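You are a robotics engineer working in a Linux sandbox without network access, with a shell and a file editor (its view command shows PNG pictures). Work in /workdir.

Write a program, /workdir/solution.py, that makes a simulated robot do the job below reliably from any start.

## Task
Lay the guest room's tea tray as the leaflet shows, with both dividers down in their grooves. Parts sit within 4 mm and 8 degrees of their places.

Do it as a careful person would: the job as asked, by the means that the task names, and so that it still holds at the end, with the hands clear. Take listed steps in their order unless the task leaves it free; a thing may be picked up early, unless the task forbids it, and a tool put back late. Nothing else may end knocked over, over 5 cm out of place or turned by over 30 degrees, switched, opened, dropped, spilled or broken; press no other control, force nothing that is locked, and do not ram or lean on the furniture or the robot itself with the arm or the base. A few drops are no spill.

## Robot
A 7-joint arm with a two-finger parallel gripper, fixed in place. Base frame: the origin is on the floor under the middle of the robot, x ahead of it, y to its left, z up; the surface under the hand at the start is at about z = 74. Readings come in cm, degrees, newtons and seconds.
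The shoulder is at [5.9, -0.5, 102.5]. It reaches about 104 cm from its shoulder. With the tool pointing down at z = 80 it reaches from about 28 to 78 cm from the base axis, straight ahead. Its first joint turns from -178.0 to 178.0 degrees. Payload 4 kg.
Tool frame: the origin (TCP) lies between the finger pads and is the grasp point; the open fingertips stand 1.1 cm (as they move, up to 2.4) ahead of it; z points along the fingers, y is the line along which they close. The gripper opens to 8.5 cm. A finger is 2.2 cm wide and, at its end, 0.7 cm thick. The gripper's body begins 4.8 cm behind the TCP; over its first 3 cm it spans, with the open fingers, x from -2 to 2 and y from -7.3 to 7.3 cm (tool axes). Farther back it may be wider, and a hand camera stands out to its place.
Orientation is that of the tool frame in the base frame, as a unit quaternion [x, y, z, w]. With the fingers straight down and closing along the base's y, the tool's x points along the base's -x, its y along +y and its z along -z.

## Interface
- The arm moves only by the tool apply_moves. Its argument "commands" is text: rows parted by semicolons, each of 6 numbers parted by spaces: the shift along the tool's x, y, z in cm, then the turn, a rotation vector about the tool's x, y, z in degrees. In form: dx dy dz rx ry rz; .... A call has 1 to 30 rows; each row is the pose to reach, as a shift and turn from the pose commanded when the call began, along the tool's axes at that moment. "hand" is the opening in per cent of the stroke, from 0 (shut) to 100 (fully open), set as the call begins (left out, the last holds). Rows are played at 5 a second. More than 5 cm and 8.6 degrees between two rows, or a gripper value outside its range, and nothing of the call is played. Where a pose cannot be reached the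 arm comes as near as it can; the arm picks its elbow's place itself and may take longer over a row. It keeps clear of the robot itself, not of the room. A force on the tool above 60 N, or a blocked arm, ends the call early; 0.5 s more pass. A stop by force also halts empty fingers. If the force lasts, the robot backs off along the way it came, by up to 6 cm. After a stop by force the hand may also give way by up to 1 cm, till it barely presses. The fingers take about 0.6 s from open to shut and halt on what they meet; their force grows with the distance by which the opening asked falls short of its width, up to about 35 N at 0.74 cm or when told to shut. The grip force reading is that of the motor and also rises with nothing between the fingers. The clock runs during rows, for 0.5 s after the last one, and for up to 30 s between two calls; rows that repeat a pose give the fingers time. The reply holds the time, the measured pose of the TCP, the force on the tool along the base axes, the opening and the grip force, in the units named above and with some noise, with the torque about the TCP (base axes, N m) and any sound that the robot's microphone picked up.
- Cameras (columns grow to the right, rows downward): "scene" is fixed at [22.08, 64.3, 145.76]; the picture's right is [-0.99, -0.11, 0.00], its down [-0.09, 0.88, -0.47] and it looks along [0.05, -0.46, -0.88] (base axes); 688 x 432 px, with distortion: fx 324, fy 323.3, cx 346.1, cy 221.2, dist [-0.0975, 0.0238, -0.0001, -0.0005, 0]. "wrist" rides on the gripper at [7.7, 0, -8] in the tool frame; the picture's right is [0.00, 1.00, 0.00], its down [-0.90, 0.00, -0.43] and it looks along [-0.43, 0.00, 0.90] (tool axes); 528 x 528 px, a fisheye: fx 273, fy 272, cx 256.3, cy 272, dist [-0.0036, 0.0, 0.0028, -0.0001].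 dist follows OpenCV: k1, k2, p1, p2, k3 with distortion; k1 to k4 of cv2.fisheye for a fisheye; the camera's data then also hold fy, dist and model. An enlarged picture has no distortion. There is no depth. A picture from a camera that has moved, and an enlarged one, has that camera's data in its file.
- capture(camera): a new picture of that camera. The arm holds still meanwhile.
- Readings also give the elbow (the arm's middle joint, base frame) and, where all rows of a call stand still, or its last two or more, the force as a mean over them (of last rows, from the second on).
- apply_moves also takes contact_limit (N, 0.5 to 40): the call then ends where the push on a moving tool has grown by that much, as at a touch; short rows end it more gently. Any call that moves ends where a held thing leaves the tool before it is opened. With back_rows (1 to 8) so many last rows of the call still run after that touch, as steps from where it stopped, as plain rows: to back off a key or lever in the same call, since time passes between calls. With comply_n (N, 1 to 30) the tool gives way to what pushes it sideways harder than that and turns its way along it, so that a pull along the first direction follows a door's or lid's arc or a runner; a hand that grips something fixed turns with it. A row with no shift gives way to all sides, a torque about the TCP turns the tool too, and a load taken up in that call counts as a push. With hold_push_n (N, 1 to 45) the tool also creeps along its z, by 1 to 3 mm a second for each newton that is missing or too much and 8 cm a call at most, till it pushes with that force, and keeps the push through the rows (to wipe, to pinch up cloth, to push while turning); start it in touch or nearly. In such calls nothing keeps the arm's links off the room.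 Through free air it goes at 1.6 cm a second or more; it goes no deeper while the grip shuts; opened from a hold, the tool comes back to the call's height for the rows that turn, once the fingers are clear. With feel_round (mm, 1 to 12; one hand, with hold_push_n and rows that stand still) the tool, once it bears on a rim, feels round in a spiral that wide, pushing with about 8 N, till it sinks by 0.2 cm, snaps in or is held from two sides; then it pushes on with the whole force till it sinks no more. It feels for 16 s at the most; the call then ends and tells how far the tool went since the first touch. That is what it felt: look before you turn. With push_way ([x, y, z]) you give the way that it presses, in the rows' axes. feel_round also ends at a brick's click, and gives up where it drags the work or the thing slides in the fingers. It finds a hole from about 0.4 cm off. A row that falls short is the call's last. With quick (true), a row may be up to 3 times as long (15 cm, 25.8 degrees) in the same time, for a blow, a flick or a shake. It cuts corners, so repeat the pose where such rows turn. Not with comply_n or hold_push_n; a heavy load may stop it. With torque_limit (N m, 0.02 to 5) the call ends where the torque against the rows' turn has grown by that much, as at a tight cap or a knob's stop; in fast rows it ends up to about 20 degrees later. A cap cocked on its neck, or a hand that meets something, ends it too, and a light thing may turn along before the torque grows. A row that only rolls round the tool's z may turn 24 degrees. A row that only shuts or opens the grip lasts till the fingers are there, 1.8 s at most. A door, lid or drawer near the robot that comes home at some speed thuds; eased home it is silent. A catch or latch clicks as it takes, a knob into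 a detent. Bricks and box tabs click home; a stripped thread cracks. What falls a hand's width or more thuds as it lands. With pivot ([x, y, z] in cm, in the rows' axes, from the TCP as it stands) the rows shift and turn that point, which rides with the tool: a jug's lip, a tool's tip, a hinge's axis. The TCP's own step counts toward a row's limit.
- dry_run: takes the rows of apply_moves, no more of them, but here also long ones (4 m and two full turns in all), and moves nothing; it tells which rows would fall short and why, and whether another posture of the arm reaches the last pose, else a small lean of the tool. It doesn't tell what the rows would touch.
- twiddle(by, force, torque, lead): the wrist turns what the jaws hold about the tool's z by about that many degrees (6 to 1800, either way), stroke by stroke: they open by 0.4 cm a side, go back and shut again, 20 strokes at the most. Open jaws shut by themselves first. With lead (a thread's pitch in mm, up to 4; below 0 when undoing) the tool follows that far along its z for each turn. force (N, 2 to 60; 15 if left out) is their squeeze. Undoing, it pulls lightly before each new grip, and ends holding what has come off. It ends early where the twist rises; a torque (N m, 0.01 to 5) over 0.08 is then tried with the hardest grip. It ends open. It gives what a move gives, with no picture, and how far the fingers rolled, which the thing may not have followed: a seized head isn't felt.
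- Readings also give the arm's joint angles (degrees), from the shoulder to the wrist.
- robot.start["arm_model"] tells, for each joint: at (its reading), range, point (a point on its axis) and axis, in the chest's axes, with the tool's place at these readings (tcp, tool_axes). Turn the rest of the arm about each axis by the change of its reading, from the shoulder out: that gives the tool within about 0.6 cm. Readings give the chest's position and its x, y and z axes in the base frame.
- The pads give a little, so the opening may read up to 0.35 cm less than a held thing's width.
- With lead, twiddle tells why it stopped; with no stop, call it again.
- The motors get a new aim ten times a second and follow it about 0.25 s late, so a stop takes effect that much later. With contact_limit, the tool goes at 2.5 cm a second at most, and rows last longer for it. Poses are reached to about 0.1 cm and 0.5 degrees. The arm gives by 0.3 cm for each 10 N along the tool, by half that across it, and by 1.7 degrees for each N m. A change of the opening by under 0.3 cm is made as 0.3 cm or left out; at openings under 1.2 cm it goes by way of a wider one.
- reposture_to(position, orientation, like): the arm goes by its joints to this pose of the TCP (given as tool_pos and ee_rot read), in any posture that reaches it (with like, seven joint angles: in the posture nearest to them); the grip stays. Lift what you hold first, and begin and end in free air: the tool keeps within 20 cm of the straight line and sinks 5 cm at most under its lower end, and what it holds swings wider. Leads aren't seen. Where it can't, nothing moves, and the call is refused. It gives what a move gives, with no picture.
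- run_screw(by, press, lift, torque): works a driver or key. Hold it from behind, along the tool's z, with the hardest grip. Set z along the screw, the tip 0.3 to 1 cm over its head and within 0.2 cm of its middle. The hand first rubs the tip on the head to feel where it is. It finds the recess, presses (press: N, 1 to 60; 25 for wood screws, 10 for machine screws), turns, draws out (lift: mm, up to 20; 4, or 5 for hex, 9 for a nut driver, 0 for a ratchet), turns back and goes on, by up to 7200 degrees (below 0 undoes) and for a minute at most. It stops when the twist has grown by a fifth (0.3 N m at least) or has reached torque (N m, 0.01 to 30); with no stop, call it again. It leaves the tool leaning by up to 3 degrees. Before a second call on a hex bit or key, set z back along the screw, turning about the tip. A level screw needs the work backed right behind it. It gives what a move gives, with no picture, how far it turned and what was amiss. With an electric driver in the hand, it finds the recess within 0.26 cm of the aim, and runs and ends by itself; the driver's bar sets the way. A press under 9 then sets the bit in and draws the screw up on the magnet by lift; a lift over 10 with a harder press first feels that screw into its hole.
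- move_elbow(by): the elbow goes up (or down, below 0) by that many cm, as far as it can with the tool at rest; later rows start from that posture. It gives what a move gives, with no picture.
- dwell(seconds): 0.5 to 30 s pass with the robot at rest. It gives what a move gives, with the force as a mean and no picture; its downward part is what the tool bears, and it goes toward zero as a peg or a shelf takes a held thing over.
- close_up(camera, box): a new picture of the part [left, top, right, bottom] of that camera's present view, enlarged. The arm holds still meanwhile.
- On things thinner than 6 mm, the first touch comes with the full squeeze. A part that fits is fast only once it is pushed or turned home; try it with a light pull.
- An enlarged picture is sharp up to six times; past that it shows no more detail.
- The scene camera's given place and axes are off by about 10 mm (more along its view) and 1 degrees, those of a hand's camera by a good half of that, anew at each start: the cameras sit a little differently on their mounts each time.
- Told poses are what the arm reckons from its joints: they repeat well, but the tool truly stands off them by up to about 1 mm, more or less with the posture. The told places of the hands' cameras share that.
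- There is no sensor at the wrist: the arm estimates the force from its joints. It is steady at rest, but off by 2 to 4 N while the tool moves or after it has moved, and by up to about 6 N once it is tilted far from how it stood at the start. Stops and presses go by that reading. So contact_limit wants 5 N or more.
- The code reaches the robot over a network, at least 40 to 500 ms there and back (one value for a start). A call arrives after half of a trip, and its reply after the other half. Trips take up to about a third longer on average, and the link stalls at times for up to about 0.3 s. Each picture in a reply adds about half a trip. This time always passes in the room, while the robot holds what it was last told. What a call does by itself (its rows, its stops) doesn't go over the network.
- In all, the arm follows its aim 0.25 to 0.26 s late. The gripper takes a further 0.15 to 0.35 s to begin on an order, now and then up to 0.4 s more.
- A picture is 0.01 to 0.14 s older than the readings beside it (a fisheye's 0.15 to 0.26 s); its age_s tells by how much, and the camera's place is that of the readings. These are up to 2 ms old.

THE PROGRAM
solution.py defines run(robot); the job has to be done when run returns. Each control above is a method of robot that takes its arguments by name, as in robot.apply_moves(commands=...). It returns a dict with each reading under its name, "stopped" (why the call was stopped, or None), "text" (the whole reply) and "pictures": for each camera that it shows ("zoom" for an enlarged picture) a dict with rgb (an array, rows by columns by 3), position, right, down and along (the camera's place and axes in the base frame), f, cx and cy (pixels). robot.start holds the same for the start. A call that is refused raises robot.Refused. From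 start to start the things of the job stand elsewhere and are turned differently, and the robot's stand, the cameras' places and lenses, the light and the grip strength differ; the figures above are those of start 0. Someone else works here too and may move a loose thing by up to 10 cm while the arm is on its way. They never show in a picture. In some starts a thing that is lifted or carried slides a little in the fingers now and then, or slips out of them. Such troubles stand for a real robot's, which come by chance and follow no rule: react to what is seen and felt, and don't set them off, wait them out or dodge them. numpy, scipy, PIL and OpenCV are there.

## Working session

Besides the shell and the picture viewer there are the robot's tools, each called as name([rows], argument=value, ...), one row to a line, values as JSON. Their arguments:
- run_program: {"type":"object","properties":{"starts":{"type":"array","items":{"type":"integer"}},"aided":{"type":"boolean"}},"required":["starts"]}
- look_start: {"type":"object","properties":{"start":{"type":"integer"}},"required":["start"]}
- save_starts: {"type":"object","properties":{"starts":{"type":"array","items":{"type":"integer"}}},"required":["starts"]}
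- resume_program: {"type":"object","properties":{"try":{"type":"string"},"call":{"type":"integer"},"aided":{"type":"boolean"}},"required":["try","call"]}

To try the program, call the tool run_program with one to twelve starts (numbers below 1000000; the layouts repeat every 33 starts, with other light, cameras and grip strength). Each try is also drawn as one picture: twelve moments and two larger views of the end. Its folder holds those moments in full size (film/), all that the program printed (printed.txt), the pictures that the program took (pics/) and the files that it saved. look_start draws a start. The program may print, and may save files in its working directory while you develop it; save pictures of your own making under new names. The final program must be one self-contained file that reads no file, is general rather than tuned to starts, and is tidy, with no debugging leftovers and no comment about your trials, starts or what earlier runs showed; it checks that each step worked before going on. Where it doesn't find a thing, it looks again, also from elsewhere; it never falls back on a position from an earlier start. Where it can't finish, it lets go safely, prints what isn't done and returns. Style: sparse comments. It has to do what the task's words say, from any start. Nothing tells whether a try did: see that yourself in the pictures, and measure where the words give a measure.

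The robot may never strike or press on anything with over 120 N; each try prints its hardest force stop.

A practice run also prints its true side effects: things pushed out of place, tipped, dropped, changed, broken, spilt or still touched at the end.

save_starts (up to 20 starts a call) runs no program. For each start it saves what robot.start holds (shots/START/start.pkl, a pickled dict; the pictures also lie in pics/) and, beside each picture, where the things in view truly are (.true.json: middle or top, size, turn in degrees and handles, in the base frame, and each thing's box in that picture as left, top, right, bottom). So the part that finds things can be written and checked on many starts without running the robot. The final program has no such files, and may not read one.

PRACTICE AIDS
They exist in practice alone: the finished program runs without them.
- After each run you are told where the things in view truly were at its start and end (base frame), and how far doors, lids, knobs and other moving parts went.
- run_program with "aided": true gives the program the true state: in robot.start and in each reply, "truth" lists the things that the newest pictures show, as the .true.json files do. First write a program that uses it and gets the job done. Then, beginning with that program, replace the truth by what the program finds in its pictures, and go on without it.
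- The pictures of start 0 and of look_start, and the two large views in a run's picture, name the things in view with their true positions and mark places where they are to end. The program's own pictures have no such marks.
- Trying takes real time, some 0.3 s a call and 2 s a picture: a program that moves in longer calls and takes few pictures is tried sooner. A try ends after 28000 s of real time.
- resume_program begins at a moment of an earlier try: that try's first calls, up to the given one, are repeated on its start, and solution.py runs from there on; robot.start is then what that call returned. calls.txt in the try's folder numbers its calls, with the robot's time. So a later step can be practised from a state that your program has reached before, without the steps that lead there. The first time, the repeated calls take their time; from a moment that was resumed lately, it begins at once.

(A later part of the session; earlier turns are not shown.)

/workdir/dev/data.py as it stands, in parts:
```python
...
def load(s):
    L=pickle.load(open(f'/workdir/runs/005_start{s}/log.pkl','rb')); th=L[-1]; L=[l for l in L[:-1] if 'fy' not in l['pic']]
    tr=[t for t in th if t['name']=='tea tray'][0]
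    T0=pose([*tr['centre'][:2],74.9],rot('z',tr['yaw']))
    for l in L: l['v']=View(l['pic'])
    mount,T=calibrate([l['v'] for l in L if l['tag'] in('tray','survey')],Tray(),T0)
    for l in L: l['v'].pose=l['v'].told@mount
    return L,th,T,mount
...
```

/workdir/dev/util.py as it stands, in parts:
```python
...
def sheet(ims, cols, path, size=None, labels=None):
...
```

```bash
cd /workdir; ls; ls dev; wc -l dev/*.py; cat dev/p1_geometry.py dev/p2_shapes.py
```

```text
dev
pics
runs
shots
solution.py
start0
base.py
cal_all.py
data.py
e1.py
e2.py
e3.py
fit0.py
lib.py
p1_geometry.py
p2_shapes.py
p3_vision.py
util.py
   76 dev/base.py
   16 dev/cal_all.py
   29 dev/data.py
   20 dev/e1.py
   32 dev/e2.py
   30 dev/e3.py
   93 dev/fit0.py
   11 dev/lib.py
  110 dev/p1_geometry.py
  235 dev/p2_shapes.py
  280 dev/p3_vision.py
   13 dev/util.py
  945 total
"""Lays the guest room's tea tray as its leaflet shows. Lengths are in cm, angles in degrees."""
import functools
import itertools

import cv2
import numpy as np
from scipy.spatial.transform import Rotation

UP = np.array([0., 0., 1.])
DOWN = np.diag([1., -1., -1.])


# ---------------------------------------------------------------- geometry

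def rot(axis, angle):
    return Rotation.from_euler(axis, angle, degrees=True).as_matrix()


def turn(vector):
    return Rotation.from_rotvec(vector, degrees=True).as_matrix()


def turn_of(R):
    return Rotation.from_matrix(R).as_rotvec(degrees=True)


def pose(p=(0, 0, 0), R=np.eye(3)):
    T = np.eye(4)
    T[:3, :3], T[:3, 3] = R, p
    return T


def inv(T):
    return pose(-T[:3, :3].T @ T[:3, 3], T[:3, :3].T)


def apply(T, points):
    return np.asarray(points, float) @ T[:3, :3].T + T[:3, 3]


def nudged(T, step):
    """T shifted and turned about its own origin, along the outer axes."""
    return pose(T[:3, 3] + step[:3], turn(step[3:]) @ T[:3, :3])


def raised(T, height):
    return pose(height * UP) @ T


def norm(v):
    return np.linalg.norm(v, axis=-1)


def unit(v):
    return v / (norm(v)[..., None] + 1e-9)


def wrap(angle):
    return (angle + 180) % 360 - 180


def angle_between(a, b):
    return np.degrees(np.arccos(np.clip(unit(a) @ unit(b), -1, 1)))


def spread(low, high, step):
    return np.linspace(low, high, int(np.ceil((high - low) / step - 1e-6)) + 1)


def grid(*axes):
    return np.stack(np.meshgrid(*axes, indexing='ij'), -1).reshape(-1, len(axes))


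class Solid:
    """A box with rounded upright edges; a full rounding makes it a cylinder."""

    def __init__(self, centre, size, rounding=0., R=np.eye(3)):
        self.pose, self.half, self.rounding = pose(centre, R), np.array(size) / 2, rounding

    def at(self, T):
        T = T @ self.pose
        return Solid(T[:3, 3], 2 * self.half, self.rounding, T[:3, :3])

    def distance(self, points):
        q = np.abs((points - self.pose[:3, 3]) @ self.pose[:3, :3]) - self.half
        x, y, z = q[..., 0] + self.rounding, q[..., 1] + self.rounding, q[..., 2]
        side = np.hypot(np.maximum(x, 0), np.maximum(y, 0)) + np.minimum(np.maximum(x, y), 0) - self.rounding
        return np.hypot(np.maximum(side, 0), np.maximum(z, 0)) + np.minimum(np.maximum(side, z), 0)

    def surface(self, step):
        points = grid(*[spread(-h, h, step) for h in self.half])
        points = points[(np.abs(points) > self.half - 1e-6).any(1)]
        if self.rounding:
            core = np.clip(points[:, :2], self.rounding - self.half[:2], self.half[:2] - self.rounding)
            out = points[:, :2] - core
            points[:, :2] = core + unit(out) * np.minimum(norm(out), self.rounding)[:, None]
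        return apply(self.pose, points)

    def hides(self, points, eye, grow=0.):
        """Whether the solid lies between the points and the eye."""
        start = apply(inv(self.pose), points)
        ray = apply(inv(self.pose), eye) - start + 1e-9
        a, b = (-self.half - grow - start) / ray, (self.half + grow - start) / ray
        near, far = np.minimum(a, b).max(1).clip(0), np.maximum(a, b).min(1).clip(None, 1)
        hit = near < far
        if self.rounding and hit.any():
            flat = ray[hit, :2]
            t = np.clip(-(start[hit, :2] * flat).sum(1) / (flat ** 2).sum(1), near[hit], far[hit])
            hit[hit] = self.distance(apply(self.pose, start[hit] + t[:, None] * ray[hit])) < grow
        return hit


# ---------------------------------------------------------------- what the things look like
# An edge sample is a row of five vectors: its point, its direction, the normals of the two faces
# that meet there, and the way from its brighter to its darker side (zero where that is open).

NONE = np.zeros(3)
WHITE, GREEN, BROWN, YELLOW, RED, LID, WOOD, TRAY = range(8)
# Hue, its tolerance, and the least and greatest saturation of each colour.
COLOURS = [(0, 360, -1, .17), (-148, 30, .2, 9), (-43, 28, .3, 9), (-83, 11, .25, 9), (-6, 15, .3, 9),
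           (142, 25, .36, 9), (-64, 12, .25, 9), (-33, 25, .1, .6)]


def edge_rows(*columns):
    return np.stack(np.broadcast_arrays(*[np.asarray(c, float) for c in columns]), -2)


def line(a, b, face, other, darker=NONE, step=.3, trim=.2):
    a, b = np.array(a, float), np.array(b, float)
    along = unit(b - a)
    return edge_rows(a + spread(trim, norm(b - a) - trim, step)[:, None] * along, along, face, other, darker)


def circle(radius, step=.3):
    angles = spread(0, 2 * np.pi, step / radius)[:-1]
    return np.stack([np.cos(angles), np.sin(angles), 0 * angles], 1)


def ring(centre, radius, face, wall=0, darker=0, step=.3):
    out = circle(radius, step)
    return edge_rows(centre + radius * out, np.cross(UP, out), face, wall * out if wall else face, darker * out)


def frame(centre, size, darker, step=.4, trim=.4):
    """The border of a level rectangle."""
    rows = []
    for axis, sign in itertools.product((0, 1), (-1, 1)):
        out, along = sign * np.eye(3)[axis], np.eye(3)[1 - axis] * size[1 - axis] / 2
        middle = centre + out * size[axis] / 2
        rows.append(line(middle - along, middle + along, UP, UP, darker * out, step, trim))
    return np.vstack(rows)


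def box_edges(size, trim=.2):
    half, axes, rows = np.array(size) / 2, np.eye(3), []
    for i, a, b in itertools.product(range(3), (-1, 1), (-1, 1)):
        if size[i] > 1:
            face, other = a * axes[i - 1], b * axes[i - 2]
            middle = (face + other) * half
            rows.append(line(middle - axes[i] * half, middle + axes[i] * half, face, other, trim=trim))
    return np.vstack(rows)


def box_skin(size, step=.55):
    half, points, normals = np.array(size) / 2, [], []
    for i, sign in itertools.product(range(3), (-1, 1)):
        face = grid(*[[sign * h] if k == i else spread(min(.3 - h, 0), max(h - .3, 0), step)
                      for k, h in enumerate(half)])
        points.append(face)
        normals.append(np.tile(sign * np.eye(3)[i], (len(face), 1)))
    return np.vstack(points), np.vstack(normals)


def band_edges(size, axis, limits, faces):
    """Both borders of a white band that crosses an axis of a box, on the given faces."""
    half, rows, across = np.array(size) / 2, [], np.eye(3)[axis]
    for face in np.array(faces, float):
        along = np.cross(face, across) * half
        for limit, sign in zip(limits, (-1, 1)):
            middle = face * half + limit * across
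            rows.append(line(middle - along, middle + along, face, face, sign * across))
    return np.vstack(rows)


class Shape:
    """A thing's edges, colours and solids about its middle.

    Cones are rows of (r, z, r, z). Rests are the ways it can lie, each with the span of headings that
    look different; the first is the usual one. Cell is the fineness with which it is searched for.
    """
    cones = ()
    rests = [(np.eye(3), 360)]
    cell = .2

    def hull(self):
        return np.vstack([solid.surface(.6) for solid in self.solids])

    @property
    def hiding(self):
        """The solids that can cover the thing's own edges."""
        return self.solids[:1] if self.cones else self.solids

    def outline(self, eye):
        sight = unit(eye - self.edges[:, 0])
        facing = np.maximum((self.edges[:, 2] * sight).sum(1), (self.edges[:, 3] * sight).sum(1))
        rows = [self.edges[facing > .18]]
        for r0, z0, r1, z1 in self.cones:
            seen_at = r0 + (r1 - r0) * (eye[2] - z0) / (z1 - z0)
            if abs(seen_at) < .7 * norm(eye[:2]):
                for sign in (-1, 1):
                    out = rot('z', sign * np.degrees(np.arccos(seen_at / norm(eye[:2])))) @ unit(eye * [1, 1, 0])
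                    rows.append(line(r0 * out + z0 * UP, r1 * out + z1 * UP, NONE, NONE))
        return np.vstack(rows)


class Carton(Shape):
    size = (3.4, 4.6, 8.8)
    rests = [(np.eye(3), 180), (rot('y', 90), 360), (rot('x', 90), 360)]

    def __init__(self, name, colour):
        self.name, self.colour = name, colour
        sides = [(1, 0, 0), (-1, 0, 0), (0, 1, 0), (0, -1, 0)]
        self.edges = np.vstack([box_edges(self.size), band_edges(self.size, 2, (.6, 3.62), sides),
                                band_edges(self.size, 1, (-.92, .92), [UP])])
        self.skin, self.normals = box_skin(self.size)
        y, z = self.skin[:, 1], self.skin[:, 2]
        self.paint = np.where(((z > .6) & (z < 3.62)) | ((z > 4.3) & (np.abs(y) < .92)), WHITE, colour)
        self.solids = [Solid(NONE, self.size)]


class Biscuit(Shape):
    name, size, colour = 'biscuit carton', (6.2, 3., 1.8), RED
    rests = [(np.eye(3), 360), (rot('x', 90), 360), (rot('y', 90), 360)]

    def __init__(self):
        self.edges = np.vstack([box_edges(self.size), band_edges(self.size, 0, (-.88, 2.75), [UP, (0, -1, 0)]),
                                band_edges(self.size, 0, (-2.75, .88), [(0, 1, 0), -UP])])
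        self.skin, self.normals = box_skin(self.size)
        x = self.skin[:, 0] * np.where(self.normals @ [0, 1, -1] > 0, -1, 1)
        self.paint = np.where((x > -.88) & (x < 2.75), WHITE, RED)
        self.solids = [Solid(NONE, self.size)]


class Divider(Shape):
    name, size, colour = 'divider', (.4, 5.6, 5.), WOOD
    rests = [(rot('y', 90), 180)]

    def __init__(self):
        self.edges = box_edges(self.size, trim=.45)
        self.skin, self.normals = box_skin(self.size)
        self.paint = np.full(len(self.skin), WOOD)
        self.solids = [Solid(NONE, self.size)]


class Pot(Shape):
    name, size, colour = 'milk pot', (3.8, 3.8, 2.5), LID
    cones = [(1.45, -1.25, 1.75, 1.1)]
    rests = [(np.eye(3), 1), (rot('y', 80), 360), (rot('y', 180), 1)]

    def __init__(self):
        self.edges = np.vstack([ring(1.2 * UP, 1.91, UP, 1, step=.2), ring(-1.25 * UP, 1.45, -UP, 1)])
        lid = np.vstack([r * circle(r, .45) for r in (.6, 1.2, 1.6)]) + 1.25 * UP
        out = circle(1.6, .6)
        self.skin = np.vstack([lid, 1.5 * out - .7 * UP, 1.65 * out + .4 * UP, out - 1.25 * UP])
        self.normals = np.vstack([np.tile(UP, (len(lid), 1)), out, out, np.tile(-UP, (len(out), 1))])
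        self.paint = np.where(np.arange(len(self.skin)) < len(lid), LID, WHITE)
        self.solids = [Solid(1.1 * UP, (3.8, 3.8, .3), 1.9), Solid(.4 * UP, (3.3, 3.3, 1.6), 1.65),
                       Solid(NONE, (2.9, 2.9, 2.5), 1.45)]


class Cup(Shape):
    """The handle points along x."""
    name, size, colour = 'cup', (5.7, 5.7, 6.4), WHITE
    cones = [(2.7, -2.6, 2.87, 3.2)]
    rests = [(np.eye(3), 360), (rot('x', 90) @ rot('z', -25), 360), (rot('x', 90) @ rot('z', 205), 360)]
    thickness = .52

    def __init__(self):
        self.edges = np.vstack([ring(3.2 * UP, 2.87, UP, 0, 1), ring(3.2 * UP, 2.55, UP, 0, -1),
                                ring(-2.95 * UP, 2.64, -UP, 1)])
        bend = np.radians(spread(-90, 90, 10))
        self.handle = np.array([(x, 0, -1.56) for x in (3.2, 3.5, 3.8)]
                               + [(4.08 + 1.85 * np.cos(a), 0, .29 + 1.85 * np.sin(a)) for a in bend]
                               + [(x, 0, 2.14) for x in (3.8, 3.5, 3.2)])
        out = circle(2.7, .6)
        self.skin = np.vstack([2.7 * out + 3.2 * UP, 2 * out + 3.2 * UP, out[::2] + 3.2 * UP, self.handle + .3 * UP])
        self.normals = np.tile(UP, (len(self.skin), 1))
        self.paint = np.full(len(self.skin), WHITE)
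        self.solids = [Solid(.2 * UP, (5.6, 5.6, 6), 2.8),
                       Solid((4.2, 0, .29), (4.5, 4.7, 1.05), 2.2, rot('x', 90))]

    def outline(self, eye):
        sight = unit(eye - self.handle[12])
        along = unit(np.gradient(self.handle, axis=0))
        out = unit(np.cross(along, sight))
        ahead = unit([1, 0, 0] - sight[0] * sight)
        fan = np.array([turn(sight * a) @ ahead for a in (-60, -30, 0, 30, 60)])
        middles = np.vstack([self.handle, self.handle, np.tile(self.handle[(self.handle @ ahead).argmax()], (5, 1))])
        out = np.vstack([out, -out, fan])
        points = middles + self.thickness * out
        free = norm(np.cross(points[:, None] - self.handle, sight)).min(1) > self.thickness - .06
        handle = edge_rows(points, np.cross(out, sight), NONE, NONE, NONE)
        return np.vstack([super().outline(eye), handle[free]])


class Rack(Shape):
    """The dividers' stand, about the middle of its underside."""
    name, size, colour = 'rack', (6.9, 7.4, 2), WOOD
    rests = [(np.eye(3), 180)]

    def __init__(self):
        self.edges = np.vstack([frame(2 * UP, (6.85, 7.3), 0)] + [frame((x, 0, 5.6), (.4, 5.6), 0) for x in (-1.8, 1.8)])
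        self.skin = grid(spread(-3, 3, .6), spread(-3.2, 3.2, .8), [2.])
        self.normals, self.paint = np.tile(UP, (len(self.skin), 1)), np.full(len(self.skin), WOOD)
        self.solids = [Solid(UP, (6.9, 7.4, 2))]


class Tray(Shape):
    """Its origin is the middle of its underside; y points to the box."""
    name, size, colour = 'tray', (30, 20, 1.5), TRAY
    cell = .6

    def __init__(self):
        rows = [frame((0, 0, 1.5), (29.85, 19.83), 1, .6, 1.),
                frame((0, 5.8, 4.95), (16.43, 6.85), 1), frame((0, 5.8, 4.95), (15.53, 6.11), -1)]
        for side in (-1, 1):
            rows += [ring((9.8 * side, -4.8, 1.5), 3.1, UP, 0, -1, .4),
                     ring((12.4 * side, 5.8, 1.5), 1.82, UP, 0, -1, .4),
                     frame((2.4 * side, -5, 1.5), (3.6, 6.8), -1)]
        self.edges = np.vstack(rows)
        self.skin = grid(spread(-14, 14, 2), spread(-9, 9, 2), [1.5])
        self.normals, self.paint = np.tile(UP, (len(self.skin), 1)), np.full(len(self.skin), TRAY)
        self.solids = [Solid((0, 0, .75), self.size)]
        for side in (-1, 1):
            self.solids += [Solid((0, 5.8 + 3.2 * side, 2.5), (16.5, .6, 5)), Solid((7.95 * side, 5.8, 2.5), (.6, 7, 5))]


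class Board(Shape):
    """Its origin is the middle of its top."""
    name, size = 'board', (78, 34, .9)

    def __init__(self):
        self.edges = frame(NONE, self.size, 0, 1., 3.)
        self.solids = [Solid(-.45 * UP, self.size)]
```

```bash
cd /workdir; cat dev/p3_vision.py; cat dev/lib.py dev/data.py dev/util.py; cat /tmp/t.py
```

```text
# ---------------------------------------------------------------- pictures

def camera_pose(picture):
    axes = np.stack([picture['right'], picture['down'], picture['along']], 1)
    return pose(picture['position'], Rotation.from_matrix(axes).as_matrix())


class View:
    """An enlarged, and so undistorted, picture of the hand's camera."""

    def __init__(self, picture, hand=()):
        self.image = picture['rgb'].astype(np.float32)
        self.told = self.pose = camera_pose(picture)
        self.f, self.centre = picture['f'], np.array([picture['cx'], picture['cy']])
        self.hand = list(hand)
        self.blurs = {}
        self.white = None

    @property
    def eye(self):
        return self.pose[:3, 3]

    def project(self, points):
        seen = apply(inv(self.pose), points)
        return seen[..., :2] / np.maximum(seen[..., 2:], .1) * self.f + self.centre

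    def scale(self, points):
        """Pixels per cm."""
        return self.f / np.maximum((points - self.eye) @ self.pose[:3, 2], .1)

    def shows(self, points, solids=()):
        pixels = self.project(points)
        ok = (pixels > 4).all(1) & (pixels < np.array(self.image.shape[1::-1]) - 5).all(1)
        for solid, grow in [(s, .15) for s in self.hand] + [(s, -.08) for s in solids]:
            if ok.any():
                ok[ok] = ~solid.hides(points[ok], self.eye, grow)
        return ok

    def blurred(self, sigma):
        level = max(0, round(2 * np.log2(sigma / .7)))
        if level not in self.blurs:
            self.blurs[level] = cv2.GaussianBlur(self.image, (0, 0), .7 * 2 ** (level / 2))
        return self.blurs[level]

    def balance(self, board_points=None):
        """Takes the picture's white point from the blue of the board."""
        if board_points is not None and len(board_points) > 20:
            blue = chroma(sample(self.blurred(2), self.project(board_points)[None])[0])
        else:
            blue = chroma(self.blurred(2)[::6, ::6].reshape(-1, 3))
            blue = blue[np.argsort(blue @ [1, -1])[:len(blue) // 4]]
        self.white = np.median(blue, 0) + [.17, -.18]

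    def likeness(self, rgb, colour):
        hue, tolerance, least, most = COLOURS[colour]
        tint = chroma(rgb) - self.white
        off = np.abs(wrap(np.degrees(np.arctan2(tint[..., 1], tint[..., 0])) - hue))
        depth = norm(tint)
        return (np.clip((tolerance - off) / 8 + .5, 0, 1) * np.clip((depth - least) / .1 + .5, 0, 1)
                * np.clip((most - depth) / .1 + .5, 0, 1)).astype(np.float32)


def chroma(rgb):
    return np.log((rgb[..., ::2] + 6) / (rgb[..., 1:2] + 6))


def sample(image, pixels):
    pixels = pixels.astype(np.float32)
    return cv2.remap(image, pixels[..., 0], pixels[..., 1], cv2.INTER_LINEAR)


def visible_edges(view, shape, T, solids):
    """The shape's edge points that the view shows, their normals in the picture, and which are polar."""
    edges = shape.outline(apply(inv(T), view.eye))
    edges = edges[view.shows(apply(T, edges[:, 0]), [s.at(T) for s in shape.hiding] + list(solids))]
    pixels = view.project(apply(T, edges[:, 0]))
    along = view.project(apply(T, edges[:, 0] + .01 * edges[:, 1])) - pixels
    normals = unit(along)[:, ::-1] * [1, -1]
    darker = view.project(apply(T, edges[:, 0] + .01 * edges[:, 4])) - pixels
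    normals[(darker * normals).sum(1) < 0] *= -1
    long_enough = norm(along) > .003 * view.scale(apply(T, edges[:, 0]))
    return edges[long_enough, 0], normals[long_enough], edges[long_enough, 4].any(1)


def visible_skin(view, shape, T, solids):
    facing = (unit(apply(inv(T), view.eye) - shape.skin) * shape.normals).sum(1)
    ok = (facing > .25) & view.shows(apply(T, shape.skin), solids)
    return apply(T, shape.skin[ok]), shape.paint[ok], facing[ok]


def find_edges(view, points, normals, polar, reach):
    """Searches across each edge point for a step in the picture. Gives its pixel and its contrast."""
    pixels = view.project(points)
    step = np.maximum(reach * view.scale(points) / 10, .35)
    ticks, each = np.arange(-12, 13), np.arange(len(points))
    profile = sample(view.blurred(np.median(step)),
                     pixels[:, None] + normals[:, None] * (ticks * step[:, None])[..., None])
    drop = profile[:, :-2] - profile[:, 2:]
    strength = np.where(polar[:, None], drop.sum(2) / 3 ** .5, norm(drop))
    peaks = (strength[:, 1:-1] >= strength[:, :-2]) & (strength[:, 1:-1] > strength[:, 2:])
    best = (peaks * np.sqrt(strength[:, 1:-1].clip(0)) * np.exp(-(ticks[2:-2] / 11) ** 2)).argmax(1)
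    a, b, c = (strength[each, best + k] for k in range(3))
    offset = (ticks[2:-2][best] + np.clip(.5 * (a - c) / np.minimum(a - 2 * b + c, -1e-6), -1, 1)) * step
    contrast = peaks[each, best] * b / np.minimum(step, 1.5) / (profile[each, best + 2].mean(1) + 40)
    return pixels + normals * offset[:, None], contrast


def match_edges(views, shape, T, solids, reach):
    matches = []
    for view in views:
        points, normals, polar = visible_edges(view, shape, T, solids)
        if len(points) > 3:
            found, contrast = find_edges(view, apply(T, points), normals, polar, reach)
            matches.append((view, points, normals, found, np.clip(contrast / .06 - .3, 0, 1)))
    return matches


def misfit(matches, T):
    return np.concatenate([((view.project(apply(T, points)) - found) * normals).sum(1) / view.scale(apply(T, points))
                           for view, points, normals, found, _ in matches])


def robust_step(residual, x, weights, sigma, spreads):
    """One outlier-proof Gauss-Newton step; x is drawn to zero with the given spreads."""
    r = residual(x)
    J = np.stack([(residual(x + 1e-4 * e) - r) / 1e-4 for e in np.eye(len(x))], 1)
    prior, dx = 1 / np.square(spreads), np.zeros(len(x))
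    for widen in (2.5, 1.8, 1.3, 1, 1):
        w = weights / (1 + ((r + J @ dx) / (sigma * widen)) ** 2) ** 2 / (2 * sigma) ** 2
        dx = -np.linalg.solve(J.T @ (w[:, None] * J) + np.diag(prior), J.T @ (w * r) + prior * x)
    return x + dx


def fit_pose(views, shape, start, solids=(), reaches=(.5, .4, .3, .2, .15), spreads=(1, 1, 1, 10, 10, 10),
             axes=np.eye(3)):
    """Draws the shape's edges onto those in the views. The spreads tell how far it may shift and turn."""
    def moved(x):
        return nudged(start, np.r_[axes @ x[:3], axes @ x[3:]])

    x = np.zeros(6)
    for reach in reaches:
        matches = match_edges(views, shape, moved(x), solids, reach)
        if matches:
            weights = np.concatenate([m[4] for m in matches])
            x = robust_step(lambda y: misfit(matches, moved(y)), x, weights, reach / 4, spreads)
    return moved(x)


def calibrate(views, tray_shape, tray):
    """Finds how the camera really sits on the hand, with the tray as the target. Gives both poses."""
    def place(x):
        mount = nudged(pose(), x[:6])
        for view in views:
            view.pose = view.told @ mount
        return mount, nudged(tray, x[6:])

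    x = np.zeros(12)
    for reach in (1.6, 1.6, 1.2, 1.2, .8, .8, .5, .5, .3, .3, .2, .2):
        matches = match_edges(views, tray_shape, place(x)[1], (), reach)
        weights = np.concatenate([m[4] for m in matches]) / 10
        x = robust_step(lambda y: misfit(matches, place(y)[1]), x, weights, reach / 4,
                        [1, 1, 1, 1, 1, 1, 5, 5, .03, .02, .02, 10])
    return place(x)


def edge_support(views, shape, T, solids=()):
    """The share of the visible edge points that the views confirm, and their number."""
    good = []
    for match in match_edges(views, shape, T, solids, .25):
        tolerance = .08 + 1.2 / match[0].scale(T[:3, 3])
        good.append(match[4] * np.exp(-(misfit([match], T) / tolerance) ** 2))
    count = sum(map(len, good))
    return (np.concatenate(good).sum() / (count + 5) if good else 0.), count


def colour_support(views, shape, T, solids=()):
    """How well the views show the shape's colours where they should be."""
    sums = np.zeros((len(COLOURS), 2))
    for view in views:
        points, paint, facing = visible_skin(view, shape, T, solids)
        for colour in set(paint):
            rgb = sample(view.blurred(1), view.project(points[paint == colour])[None])[0]
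            sums[colour] += view.likeness(rgb, colour) @ facing[paint == colour], facing[paint == colour].sum()
    sums[shape.colour] *= 3
    return sums[:, 0].sum() / (sums[:, 1].sum() + 1)


# ---------------------------------------------------------------- searching

class Plan:
    """A view laid out on a level plane: cells along the base's x and y about a centre."""

    def __init__(self, view, centre, cells, cell):
        self.view, self.centre, self.cells, self.cell = view, np.array(centre, float), cells, cell
        ticks = np.arange(-cells, cells + 1) * cell
        self.points = grid(ticks, ticks, [0.]).reshape(len(ticks), len(ticks), 3) + centre
        self.shown = view.shows(self.points.reshape(-1, 3)).reshape(len(ticks), -1)
        self.image = sample(view.blurred(max(.7, .5 * cell * view.scale(self.centre))), view.project(self.points))

    def cells_of(self, points):
        eye = self.view.eye
        on_plane = eye + (points - eye) * ((self.centre[2] - eye[2]) / (points[:, 2:] - eye[2]))
        return (on_plane - self.centre)[:, :2] / self.cell + self.cells

    def colours(self, colour):
        return self.view.likeness(self.image, colour) * self.shown

    def edges(self):
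        """Edge strength for eight directions of the edge's normal."""
        gx, gy = (cv2.Sobel(self.image, -1, *order) / (self.image.mean(2, keepdims=True) + 40)
                  for order in ((0, 1), (1, 0)))
        xx, yy, xy = (gx * gx).sum(2), (gy * gy).sum(2), (gx * gy).sum(2)
        power = xx + yy + 1e-6
        power_max = cv2.dilate(power, np.ones((3, 3), np.uint8))
        strength = np.clip(np.sqrt(power) / .6, 0, 1) * np.sqrt(power / power_max) * self.shown
        return np.array([strength * (((xx - yy) * np.cos(a) + 2 * xy * np.sin(a)) / power).clip(0) ** 2
                         for a in np.arange(8) * np.pi / 4], np.float32)


def peaks(score, count, apart):
    score, found = score.copy(), []
    for _ in range(count):
        i, j = np.unravel_index(score.argmax(), score.shape)
        found.append((score[i, j], i, j))
        score[max(i - apart, 0):i + apart + 1, max(j - apart, 0):j + apart + 1] = 0
    return found


def hints(views, shape, centre, radius, count):
    """Places about the centre where the shape's colour shows, or for a cup its rim."""
    cell = 1.5 * shape.cell
    height = 6.4 if isinstance(shape, Cup) else .6 * shape.size[2]
    plans = [Plan(view, centre + height * UP, int(radius / cell), cell) for view in views]
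    seen = np.maximum(sum(plan.shown for plan in plans), 1).astype(np.float32)
    if isinstance(shape, Cup):
        edges = sum(plan.edges() for plan in plans) / seen
        out = circle(2.75)
        bins = np.round(np.arctan2(out[:, 1], out[:, 0]) * 8 / np.pi).astype(int) % 8
        score = np.mean([np.roll(edges[b], -np.round(o[:2] * 2.8 / cell).astype(int), (0, 1))
                         for b, o in zip(bins, out)], 0)
    else:
        score = cv2.GaussianBlur(sum(plan.colours(shape.colour) for plan in plans) / seen, (0, 0),
                                 .35 * shape.size[1] / cell)
    return [plans[0].points[i, j] for value, i, j in peaks(score, count, int(15 * shape.cell / cell)) if value > .04]


def sweep(views, shape, start, span, solids):
    """Tries all headings and small shifts about the start pose. Gives the two likeliest poses."""
    shifts, top = 14, apply(start, shape.skin)[:, 2].max()
    headings = np.arange(0, span, 5 if shape.cell > .3 else 10)
    poses = [nudged(start, np.array([0, 0, 0, 0, 0, h])) for h in headings]
    sums = np.zeros((2, len(poses), 2 * shifts + 1, 2 * shifts + 1))
    counts = np.full((2, len(poses), 1, 1), 10.)
    cells = shifts + int((norm(shape.hull).max() + 3) / shape.cell)
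    for view in views:
        plan = Plan(view, [*start[:2, 3], top], cells, shape.cell)
        paints = sorted(set(shape.paint))
        layers = plan.edges(), np.array([plan.colours(c) * (.5 + .5 * (c == shape.colour)) for c in paints])
        windows = [np.lib.stride_tricks.sliding_window_view(m, sums.shape[2:], (1, 2)) for m in layers]
        for k, T in enumerate(poses):
            edges = shape.outline(apply(inv(T), view.eye))[::2]
            edges = edges[view.shows(apply(T, edges[:, 0]), [s.at(T) for s in shape.hiding] + solids)]
            at = plan.cells_of(apply(T, edges[:, 0]))
            along = plan.cells_of(apply(T, edges[:, 0] + .01 * edges[:, 1])) - at
            bins = np.round(np.arctan2(along[:, 0], -along[:, 1]) * 8 / np.pi).astype(int) % 8
            skin, paint, _ = (a[::2] for a in visible_skin(view, shape, T, solids))
            for m, (layer, cell) in enumerate([(bins, at), (np.searchsorted(paints, paint), plan.cells_of(skin))]):
                cell = np.round(cell).astype(int) - shifts
                ok = ((cell >= 0) & (cell < windows[m].shape[1])).all(1)
                sums[m, k] += windows[m][layer[ok], cell[ok, 0], cell[ok, 1]].sum(0)
                counts[m, k] += ok.sum()
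    score = sums[0] / counts[0] + .35 * sums[1] / counts[1]
    found = []
    for _ in range(min(2, len(poses))):
        k, i, j = np.unravel_index(score.argmax(), score.shape)
        found.append((score[k, i, j], pose([(i - shifts) * shape.cell, (j - shifts) * shape.cell, 0]) @ poses[k]))
        score[np.abs(wrap((headings - headings[k]) * 360 / span)) < 50] = 0
    return found
import os
_d=os.path.dirname(os.path.abspath(__file__))
for _f in sorted(f for f in os.listdir(_d) if f[0]=='p' and f[1].isdigit()):
    exec(compile(open(os.path.join(_d,_f)).read(),_f,'exec'))
from util import *
def overlay(v,items,solids=()):
    im=v.image.astype(np.uint8).copy()
    for sh,T in items:
        P,n,pol=visible_edges(v,sh,T,solids)
        for q in v.project(apply(T,P)): cv2.circle(im,tuple(int(a) for a in np.round(q*4)),4,(255,0,255),-1,cv2.LINE_AA,2)
    return im
from lib import *
SH={'divider':Divider(),'small cup':Cup(),'milk pot':Pot(),'biscuit carton':Biscuit(),'tea stick carton':Carton('tea carton',GREEN),'coffee stick carton':Carton('coffee carton',BROWN),'sugar stick carton':Carton('sugar carton',YELLOW)}
STARTS=(1,2,3,5,6,8,10,12)
def truth_pose(t):
    R=rot('z',t['yaw']); c=np.array(t['centre'],float)
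    if t['name']=='small cup': c=c-R@[1.9,0,0]
    return pose(c,R)
def load(s):
    L=pickle.load(open(f'/workdir/runs/005_start{s}/log.pkl','rb')); th=L[-1]; L=[l for l in L[:-1] if 'fy' not in l['pic']]
    tr=[t for t in th if t['name']=='tea tray'][0]
    T0=pose([*tr['centre'][:2],74.9],rot('z',tr['yaw']))
    for l in L: l['v']=View(l['pic'])
    mount,T=calibrate([l['v'] for l in L if l['tag'] in('tray','survey')],Tray(),T0)
    for l in L: l['v'].pose=l['v'].told@mount
    return L,th,T,mount
def load4():
    L=pickle.load(open(f'/workdir/runs/004_start4/log.pkl','rb'))
    for l in L: l['v']=View(l['pic'])
    mount,T=calibrate([l['v'] for l in L[:14:2]],Tray(),pose([44.5,27.6,74.9],rot('z',-45)))
    for l in L: l['v'].pose=l['v'].told@mount
    return L,T,mount
def face(v,T,o,a,b,ra,rb,s=50,g=1):
    A,B=np.meshgrid(np.arange(ra[0],ra[1],1/s),np.arange(rb[1],rb[0],-1/s))
    P=np.array(o)+A[...,None]*np.array(a)+B[...,None]*np.array(b)
    im=sample(v.image,v.project(apply(T,P))).astype(np.uint8)
    for x in np.arange(np.ceil(ra[0]),ra[1],g):
        for y in np.arange(np.ceil(rb[0]),rb[1],g):
            cv2.circle(im,(int(round((x-ra[0])*s)),int(round((rb[1]-y)*s))),3 if x==0 and y==0 else 1,(0,255,0),-1)
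    return im
import numpy as np, cv2, pickle
from PIL import Image
def sheet(ims, cols, path, size=None, labels=None):
    ims=[np.ascontiguousarray(i if i.ndim==3 else np.dstack([i]*3)).astype(np.uint8) for i in ims]
    if size: ims=[cv2.resize(i,(size,int(size*i.shape[0]/i.shape[1])),interpolation=cv2.INTER_AREA) for i in ims]
    h=max(i.shape[0] for i in ims); w=max(i.shape[1] for i in ims)
    rows=(len(ims)+cols-1)//cols
    S=np.zeros((rows*h,cols*w,3),np.uint8)
    for k,i in enumerate(ims):
        i=i.copy()
        if labels: cv2.putText(i,str(labels[k]),(3,14),0,.45,(0,0,0),3); cv2.putText(i,str(labels[k]),(3,14),0,.45,(255,255,0),1)
        S[k//cols*h:k//cols*h+i.shape[0],k%cols*w:k%cols*w+i.shape[1]]=i
    Image.fromarray(S).save(path)
import sys,time; sys.path.insert(0,'/workdir/dev')
from data import *
def rest(sh,R,xy,z): return pose([*xy[:2],z-(sh.hull@R.T)[:,2].min()],R)
for s in STARTS:
    L,th,T,m=load(s)
    print('start',s)
    v=View(L[0]['pic']); v.balance(); tr=Tray(); t0=time.time()
    for h in hints([v],tr,np.array([35,30,74.9]),70,2):
        sc,P=sweep([v],tr,pose([*h[:2],74.9]),360,[])[0]
        P=fit_pose([v],tr,P,reaches=(1.5,1.2,1,.7,.5,.4),spreads=(2,2,2,1,1,5))
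        print('   tray %.2f'%sc,(P[:3,3]-T[:3,3]).round(1),turn_of(P[:3,:3])[2].round(),'%.2f %d'%edge_support([v],tr,P),end=';')
    print(' t %.1f'%(time.time()-t0))
    V=[l['v'] for l in L if l['tag']=='survey']; sol=[x.at(T) for x in tr.solids]
    B=apply(T,grid(spread(-38,38,1.5),spread(-18.5,13.5,1.5),[0.]))
    for v in V: v.balance(B[v.shows(B,sol)])
    for name,sh in list(SH.items())[1:]+[('rack',Rack())]:
        t0=time.time();o=[]
        tp=[truth_pose(t) for t in th if t['name']==name] or [T@pose((-22.5,7.5,0))]
        for h in hints(V,sh,apply(T,[0,-2.5,0]),52,5):
            W=[v for v in V if v.shows(h[None])[0]]
            best=None
            for sc,P in sweep(W,sh,rest(sh,np.eye(3),h,74.9),sh.rests[0][1],sol):
                P=fit_pose(W,sh,P,sol,spreads=(1,1,.3,4,4,10))
                e,n=edge_support(W,sh,P,sol);c=colour_support(W,sh,P,sol)
                if best is None or e+c*.5>best[1]+best[2]*.5: best=(sc,e,c,P)
            d=min(norm(best[3][:3,3]-q[:3,3]) for q in tp)
            o.append('%s%.2f/%.2f/%.2f'%(('[%.1f]'%d if d<2.5 else '',)+best[:3]))
        print('   %-8s'%name[:8],'  '.join(o),' t %.1f'%(time.time()-t0))
```

```bash
cd /workdir; cat dev/base.py dev/e3.py
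```

```text
import numpy as np, pickle, cv2
from scipy.spatial.transform import Rotation as Rot

def pose(R, p):
    T = np.eye(4); T[:3, :3] = R; T[:3, 3] = p
    return T
def inv(T):
    return pose(T[:3, :3].T, -T[:3, :3].T @ T[:3, 3])
def rot(axis, deg):
    return Rot.from_euler(axis, deg, degrees=True).as_matrix()
DOWN = np.diag([1., -1., -1.])
def down(p, yaw, pitch=0, roll=0):
    return pose(rot('z', yaw) @ DOWN @ rot('y', pitch) @ rot('x', roll), p)
def wrap(a): return (a + 180) % 360 - 180
def azim(p): return np.degrees(np.arctan2(p[1], p[0] - 6))
def split(R):
    M = R @ DOWN
    q = Rot.from_matrix(M).as_quat()
    yaw = np.degrees(2 * np.arctan2(q[2], q[3]))
    return wrap(yaw), Rot.from_matrix(rot('z', -yaw) @ M).as_rotvec()

class Arm:
    def __init__(s, robot):
        s.robot = robot; s.r = robot.start; s.log = []
    @property
    def T(s): return pose(Rot.from_quat(s.r['ee_rot']).as_matrix(), s.r['tool_pos'])
    def go(s, G, step=4.5, **kw):
        A = s.T
        ya, sa = split(A[:3, :3]); yb, sb = split(G[:3, :3])
        aa, ab = azim(A[:3, 3]), azim(G[:3, 3])
        j7 = s.r['joint angles'][6]
        ya = aa + j7 + wrap(ya - aa - j7); yb = ab + wrap(yb - ab)
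        n = int(max(np.linalg.norm(G[:3, 3] - A[:3, 3]) / step, (abs(yb - ya) + np.degrees(np.linalg.norm(sb - sa))) / 8)) + 1
        P = [pose(rot('z', ya + (yb - ya) * t) @ Rot.from_rotvec(sa + (sb - sa) * t).as_matrix() @ DOWN, A[:3, 3] * (1 - t) + G[:3, 3] * t) for t in np.arange(1, n + 1) / n]
        P.append(G)
        while P:
            A = s.T
            rows = [inv(A) @ Q for Q in P[:28]]; P = P[28:]
            s.r = s.robot.apply_moves(commands='; '.join(' '.join('%.3f' % v for v in [*D[:3, 3], *Rot.from_matrix(D[:3, :3]).as_rotvec(degrees=True)]) for D in rows), **kw)
            if s.r['stopped']: print('stopped', s.r['stopped']); break
        return s.r
    def keep(s, r, name, tag):
        p = r['pictures'][name]
        s.log.append(dict(tag=tag, pic=p, T=s.T, r={k: v for k, v in r.items() if k != 'pictures'}))
        return p
    def snap(s, tag, cam='wrist'):
        return s.keep(s.robot.capture(camera=cam), cam, tag)
    def zoom(s, box, tag, cam='wrist'):
        return s.keep(s.robot.close_up(camera=cam, box=[int(b) for b in box]), 'zoom', tag)
    def save(s): pickle.dump(s.log, open('log.pkl', 'wb'))

def project(p, X):
    X = np.atleast_2d(X) - p['position']
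    c = np.stack([X @ p['right'], X @ p['down'], X @ p['along']], 1)
    if p.get('model') == 'fisheye':
        r = np.hypot(c[:, 0], c[:, 1]); th = np.arctan2(r, c[:, 2]); k = p['dist']
        td = th * (1 + k[0] * th**2 + k[1] * th**4 + k[2] * th**6 + k[3] * th**8)
        return np.stack([p['f'] * td * c[:, 0] / r + p['cx'], p['fy'] * td * c[:, 1] / r + p['cy']], 1)
    u = c[:, :2] / c[:, 2:]
    if p.get('model') == 'radial':
        r2 = (u**2).sum(1, keepdims=True); k = p['dist']; u = u * (1 + k[0] * r2 + k[1] * r2**2)
    return u * p['f'] + [p['cx'], p['cy']]
def boxof(p, X, m=5):
    u = project(p, X); h, w = p['rgb'].shape[:2]
    return np.clip([*(u.min(0) - m), *(u.max(0) + m)], 0, [w, h, w, h])
def ball(c, r): return np.array(c) + r * np.vstack([np.eye(3), -np.eye(3)])

SH = np.array([6, 0, 102.5])
def reach(G): return np.linalg.norm(G[:3, 3] - 31 * G[:3, 2] - SH)
def viewpose(c, side, h, d=5, lean0=0):
    az = azim(c)
    for lean in range(lean0, 50, 5):
        R = rot('z', az) @ rot('y', -lean) @ rot('z', side) @ DOWN
        G = pose(R, np.array(c) - R @ [d, 0, h])
        if reach(G) < 70: break
    return G
def run(robot):
    a = Arm(robot)
    p0 = robot.start['pictures']['wrist']
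    X = inv(a.T) @ pose(np.stack([p0['right'], p0['down'], p0['along']], 1), p0['position'])
    things = {}
    def note(r):
        for t in r.get('truth', []): things[(t['name'], tuple(t['centre']))] = t
    def shot(c, half, tag):
        C = a.T @ X
        p = dict(p0, position=C[:3, 3], right=C[:3, 0], down=C[:3, 1], along=C[:3, 2])
        u = project(p, c)[0]; r = 273 * np.arctan(half / np.linalg.norm(c - C[:3, 3]))
        a.zoom(np.clip([*(u - r), *(u + r)], 0, 528), tag); note(a.log[-1]['r']); a.log[-1]['arm'] = {k: v for k, v in a.r.items() if k != 'truth'}
    note(robot.start)
    a.keep(robot.start, 'wrist', 'start')
    a.zoom([40, 20, 488, 400], 'first'); note(a.log[-1]['r'])
    a.go(viewpose([40, 33, 76], 90, 27)); a.snap('wide'); note(a.log[-1]['r'])
    tr = [t for t in things.values() if t['name'] == 'tea tray'][0]
    W = pose(rot('z', tr['yaw']), [*tr['centre'][:2], 0])
    w = lambda *p: (W @ [*p, 1])[:3]
    for side, h, d, lean in ((135, 24, 5, 0), (45, 14, 3, 0), (0, 24, 5, 20), (-45, 20, 7, 0), (-135, 16, 4, 0)):
        a.go(viewpose(w(0, 0, 76), side, h, d, lean)); shot(w(0, 0, 76), 15, 'tray')
    for side, xs in ((-90, (31, 0, -33)), (90, (-33, 0, 31))):
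        for x in xs:
            a.go(viewpose(w(x, -3, 77), side, 27, 2)); shot(w(x, -3, 77), 21, 'survey')
    for t in sorted(things.values(), key=lambda t: azim(t['centre'])):
        if t['name'] in ('tea tray', 'blue work board', 'tea tray leaflet', 'towel'): continue
        c = np.array(t['centre'])
        a.go(viewpose(c, np.random.uniform(20, 140), 14, 0)); shot(c, 7, t)
    a.log.append(list(things.values()))
    a.save()
```

View /workdir/start0/pics/000_scene.png

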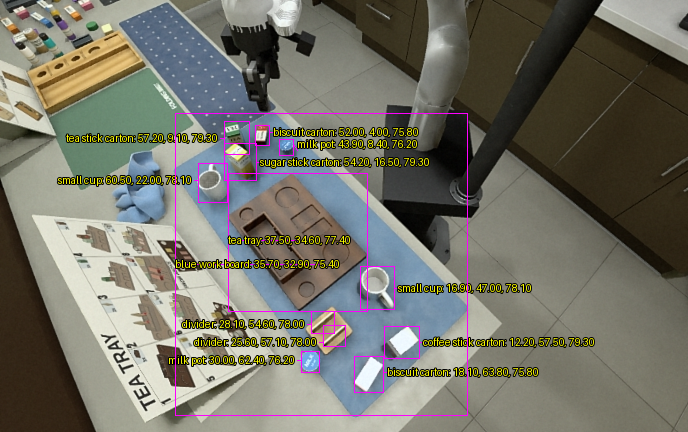

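```bash
cd /workdir; cat > /tmp/v.py <<'E'
import sys; sys.path.insert(0,'/workdir/dev')
from data import *
ims=[]
for s in (1,5,10):
    L,th,T,m=load(s)
    ims+=[l['v'].image for l in L if l['tag'] in('first','survey')][:7]
    print(s,[ (l['v'].image.shape) for l in L[:2]], m[:3,3].round(2))
sheet(ims,7,'/tmp/a.png',280)
E
python3 /tmp/v.py; ls runs; ls shots/0 shots/0/pics; python3 -c "
import json;print(json.dumps(json.load(open('/workdir/shots/0/pics/000_scene.true.json')))[:3000])"
```

```text
1 [(528, 528, 3), (528, 528, 3)] [-0.08 -0.09 -0.01]
5 [(528, 528, 3), (528, 528, 3)] [-0.44  0.12  0.  ]
10 [(528, 528, 3), (528, 528, 3)] [-0.11 -0.02  0.18]
001_start0
003_start5
004_start4
005_start1
005_start10
005_start12
005_start2
005_start3
005_start5
005_start6
005_start8
shots/0:
pics
start.pkl

shots/0/pics:
000_scene.json
000_scene.png
000_scene.true.json
000_wrist.json
000_wrist.png
000_wrist.true.json
{"time_s": 0.0, "things": [{"name": "divider", "centre": [25.6, 57.1, 78.0], "size": [0.4, 5.6, 5.0], "yaw": -45.0, "tilt": 0, "foot_top_z": [75.5, 80.5], "box": [323, 325, 345, 346]}, {"name": "small cup", "centre": [16.9, 47.0, 78.1], "size": [9.5, 5.7, 6.4], "yaw": 130.0, "tilt": 0, "foot_top_z": [74.9, 81.3], "handles": [[14.3, 50.1, 78.5]], "box": [360, 266, 394, 309]}, {"name": "milk pot", "centre": [30.0, 62.4, 76.2], "size": [3.8, 3.8, 2.5], "yaw": -114.0, "tilt": 0, "foot_top_z": [74.9, 77.4], "box": [301, 351, 319, 372]}, {"name": "biscuit carton", "centre": [18.1, 63.8, 75.8], "size": [6.2, 3.0, 1.8], "yaw": 60.0, "tilt": 0, "foot_top_z": [74.9, 76.7], "box": [354, 356, 383, 392]}, {"name": "divider", "centre": [28.1, 54.6, 78.0], "size": [0.4, 5.6, 5.0], "yaw": -45.0, "tilt": 0, "foot_top_z": [75.5, 80.5], "box": [311, 311, 334, 333]}, {"name": "small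 cup", "centre": [60.5, 22.0, 78.1], "size": [9.5, 5.7, 6.4], "yaw": -75.0, "tilt": 0, "foot_top_z": [74.9, 81.3], "handles": [[61.6, 18.1, 78.5]], "box": [198, 163, 227, 202]}, {"name": "milk pot", "centre": [43.9, 8.4, 76.2], "size": [3.8, 3.8, 2.5], "yaw": 64.0, "tilt": 0, "foot_top_z": [74.9, 77.4], "box": [279, 139, 293, 155]}, {"name": "biscuit carton", "centre": [52.0, 4.0, 75.8], "size": [6.2, 3.0, 1.8], "yaw": 94.0, "tilt": 0, "foot_top_z": [74.9, 76.7], "box": [255, 125, 269, 145]}, {"name": "tea stick carton", "centre": [57.2, 9.1, 79.3], "size": [3.4, 4.6, 8.8], "yaw": 23.0, "tilt": 0, "foot_top_z": [74.9, 83.7], "box": [224, 121, 249, 154]}, {"name": "coffee stick carton", "centre": [12.2, 57.5, 79.3], "size": [3.4, 4.6, 8.8], "yaw": -50.0, "tilt": 0, "foot_top_z": [74.9, 83.7], "box": [384, 326, 419, 358]}, {"name": "sugar stick carton", "centre": [54.2, 16.5, 79.3], "size": [3.4, 4.6, 8.8], "yaw": 57.0, "tilt": 0, "foot_top_z": [74.9, 83.7], "box": [224, 143, 256, 180]}, {"name": "tea tray", "centre": [37.5, 34.6, 77.4], "size": [30.0, 20.0, 5.0], "yaw": -45.0, "tilt": 0, "foot_top_z": [74.9, 79.9], "box": [228, 173, 367, 311]}, {"name": "blue work board", "centre": [35.7, 32.9, 75.4], "size": [78.0, 34.0, 2.9], "yaw": -45.0, "tilt": 0, "foot_top_z": [74.0, 76.9], "box": [175, 113, 467, 415]}]}
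```

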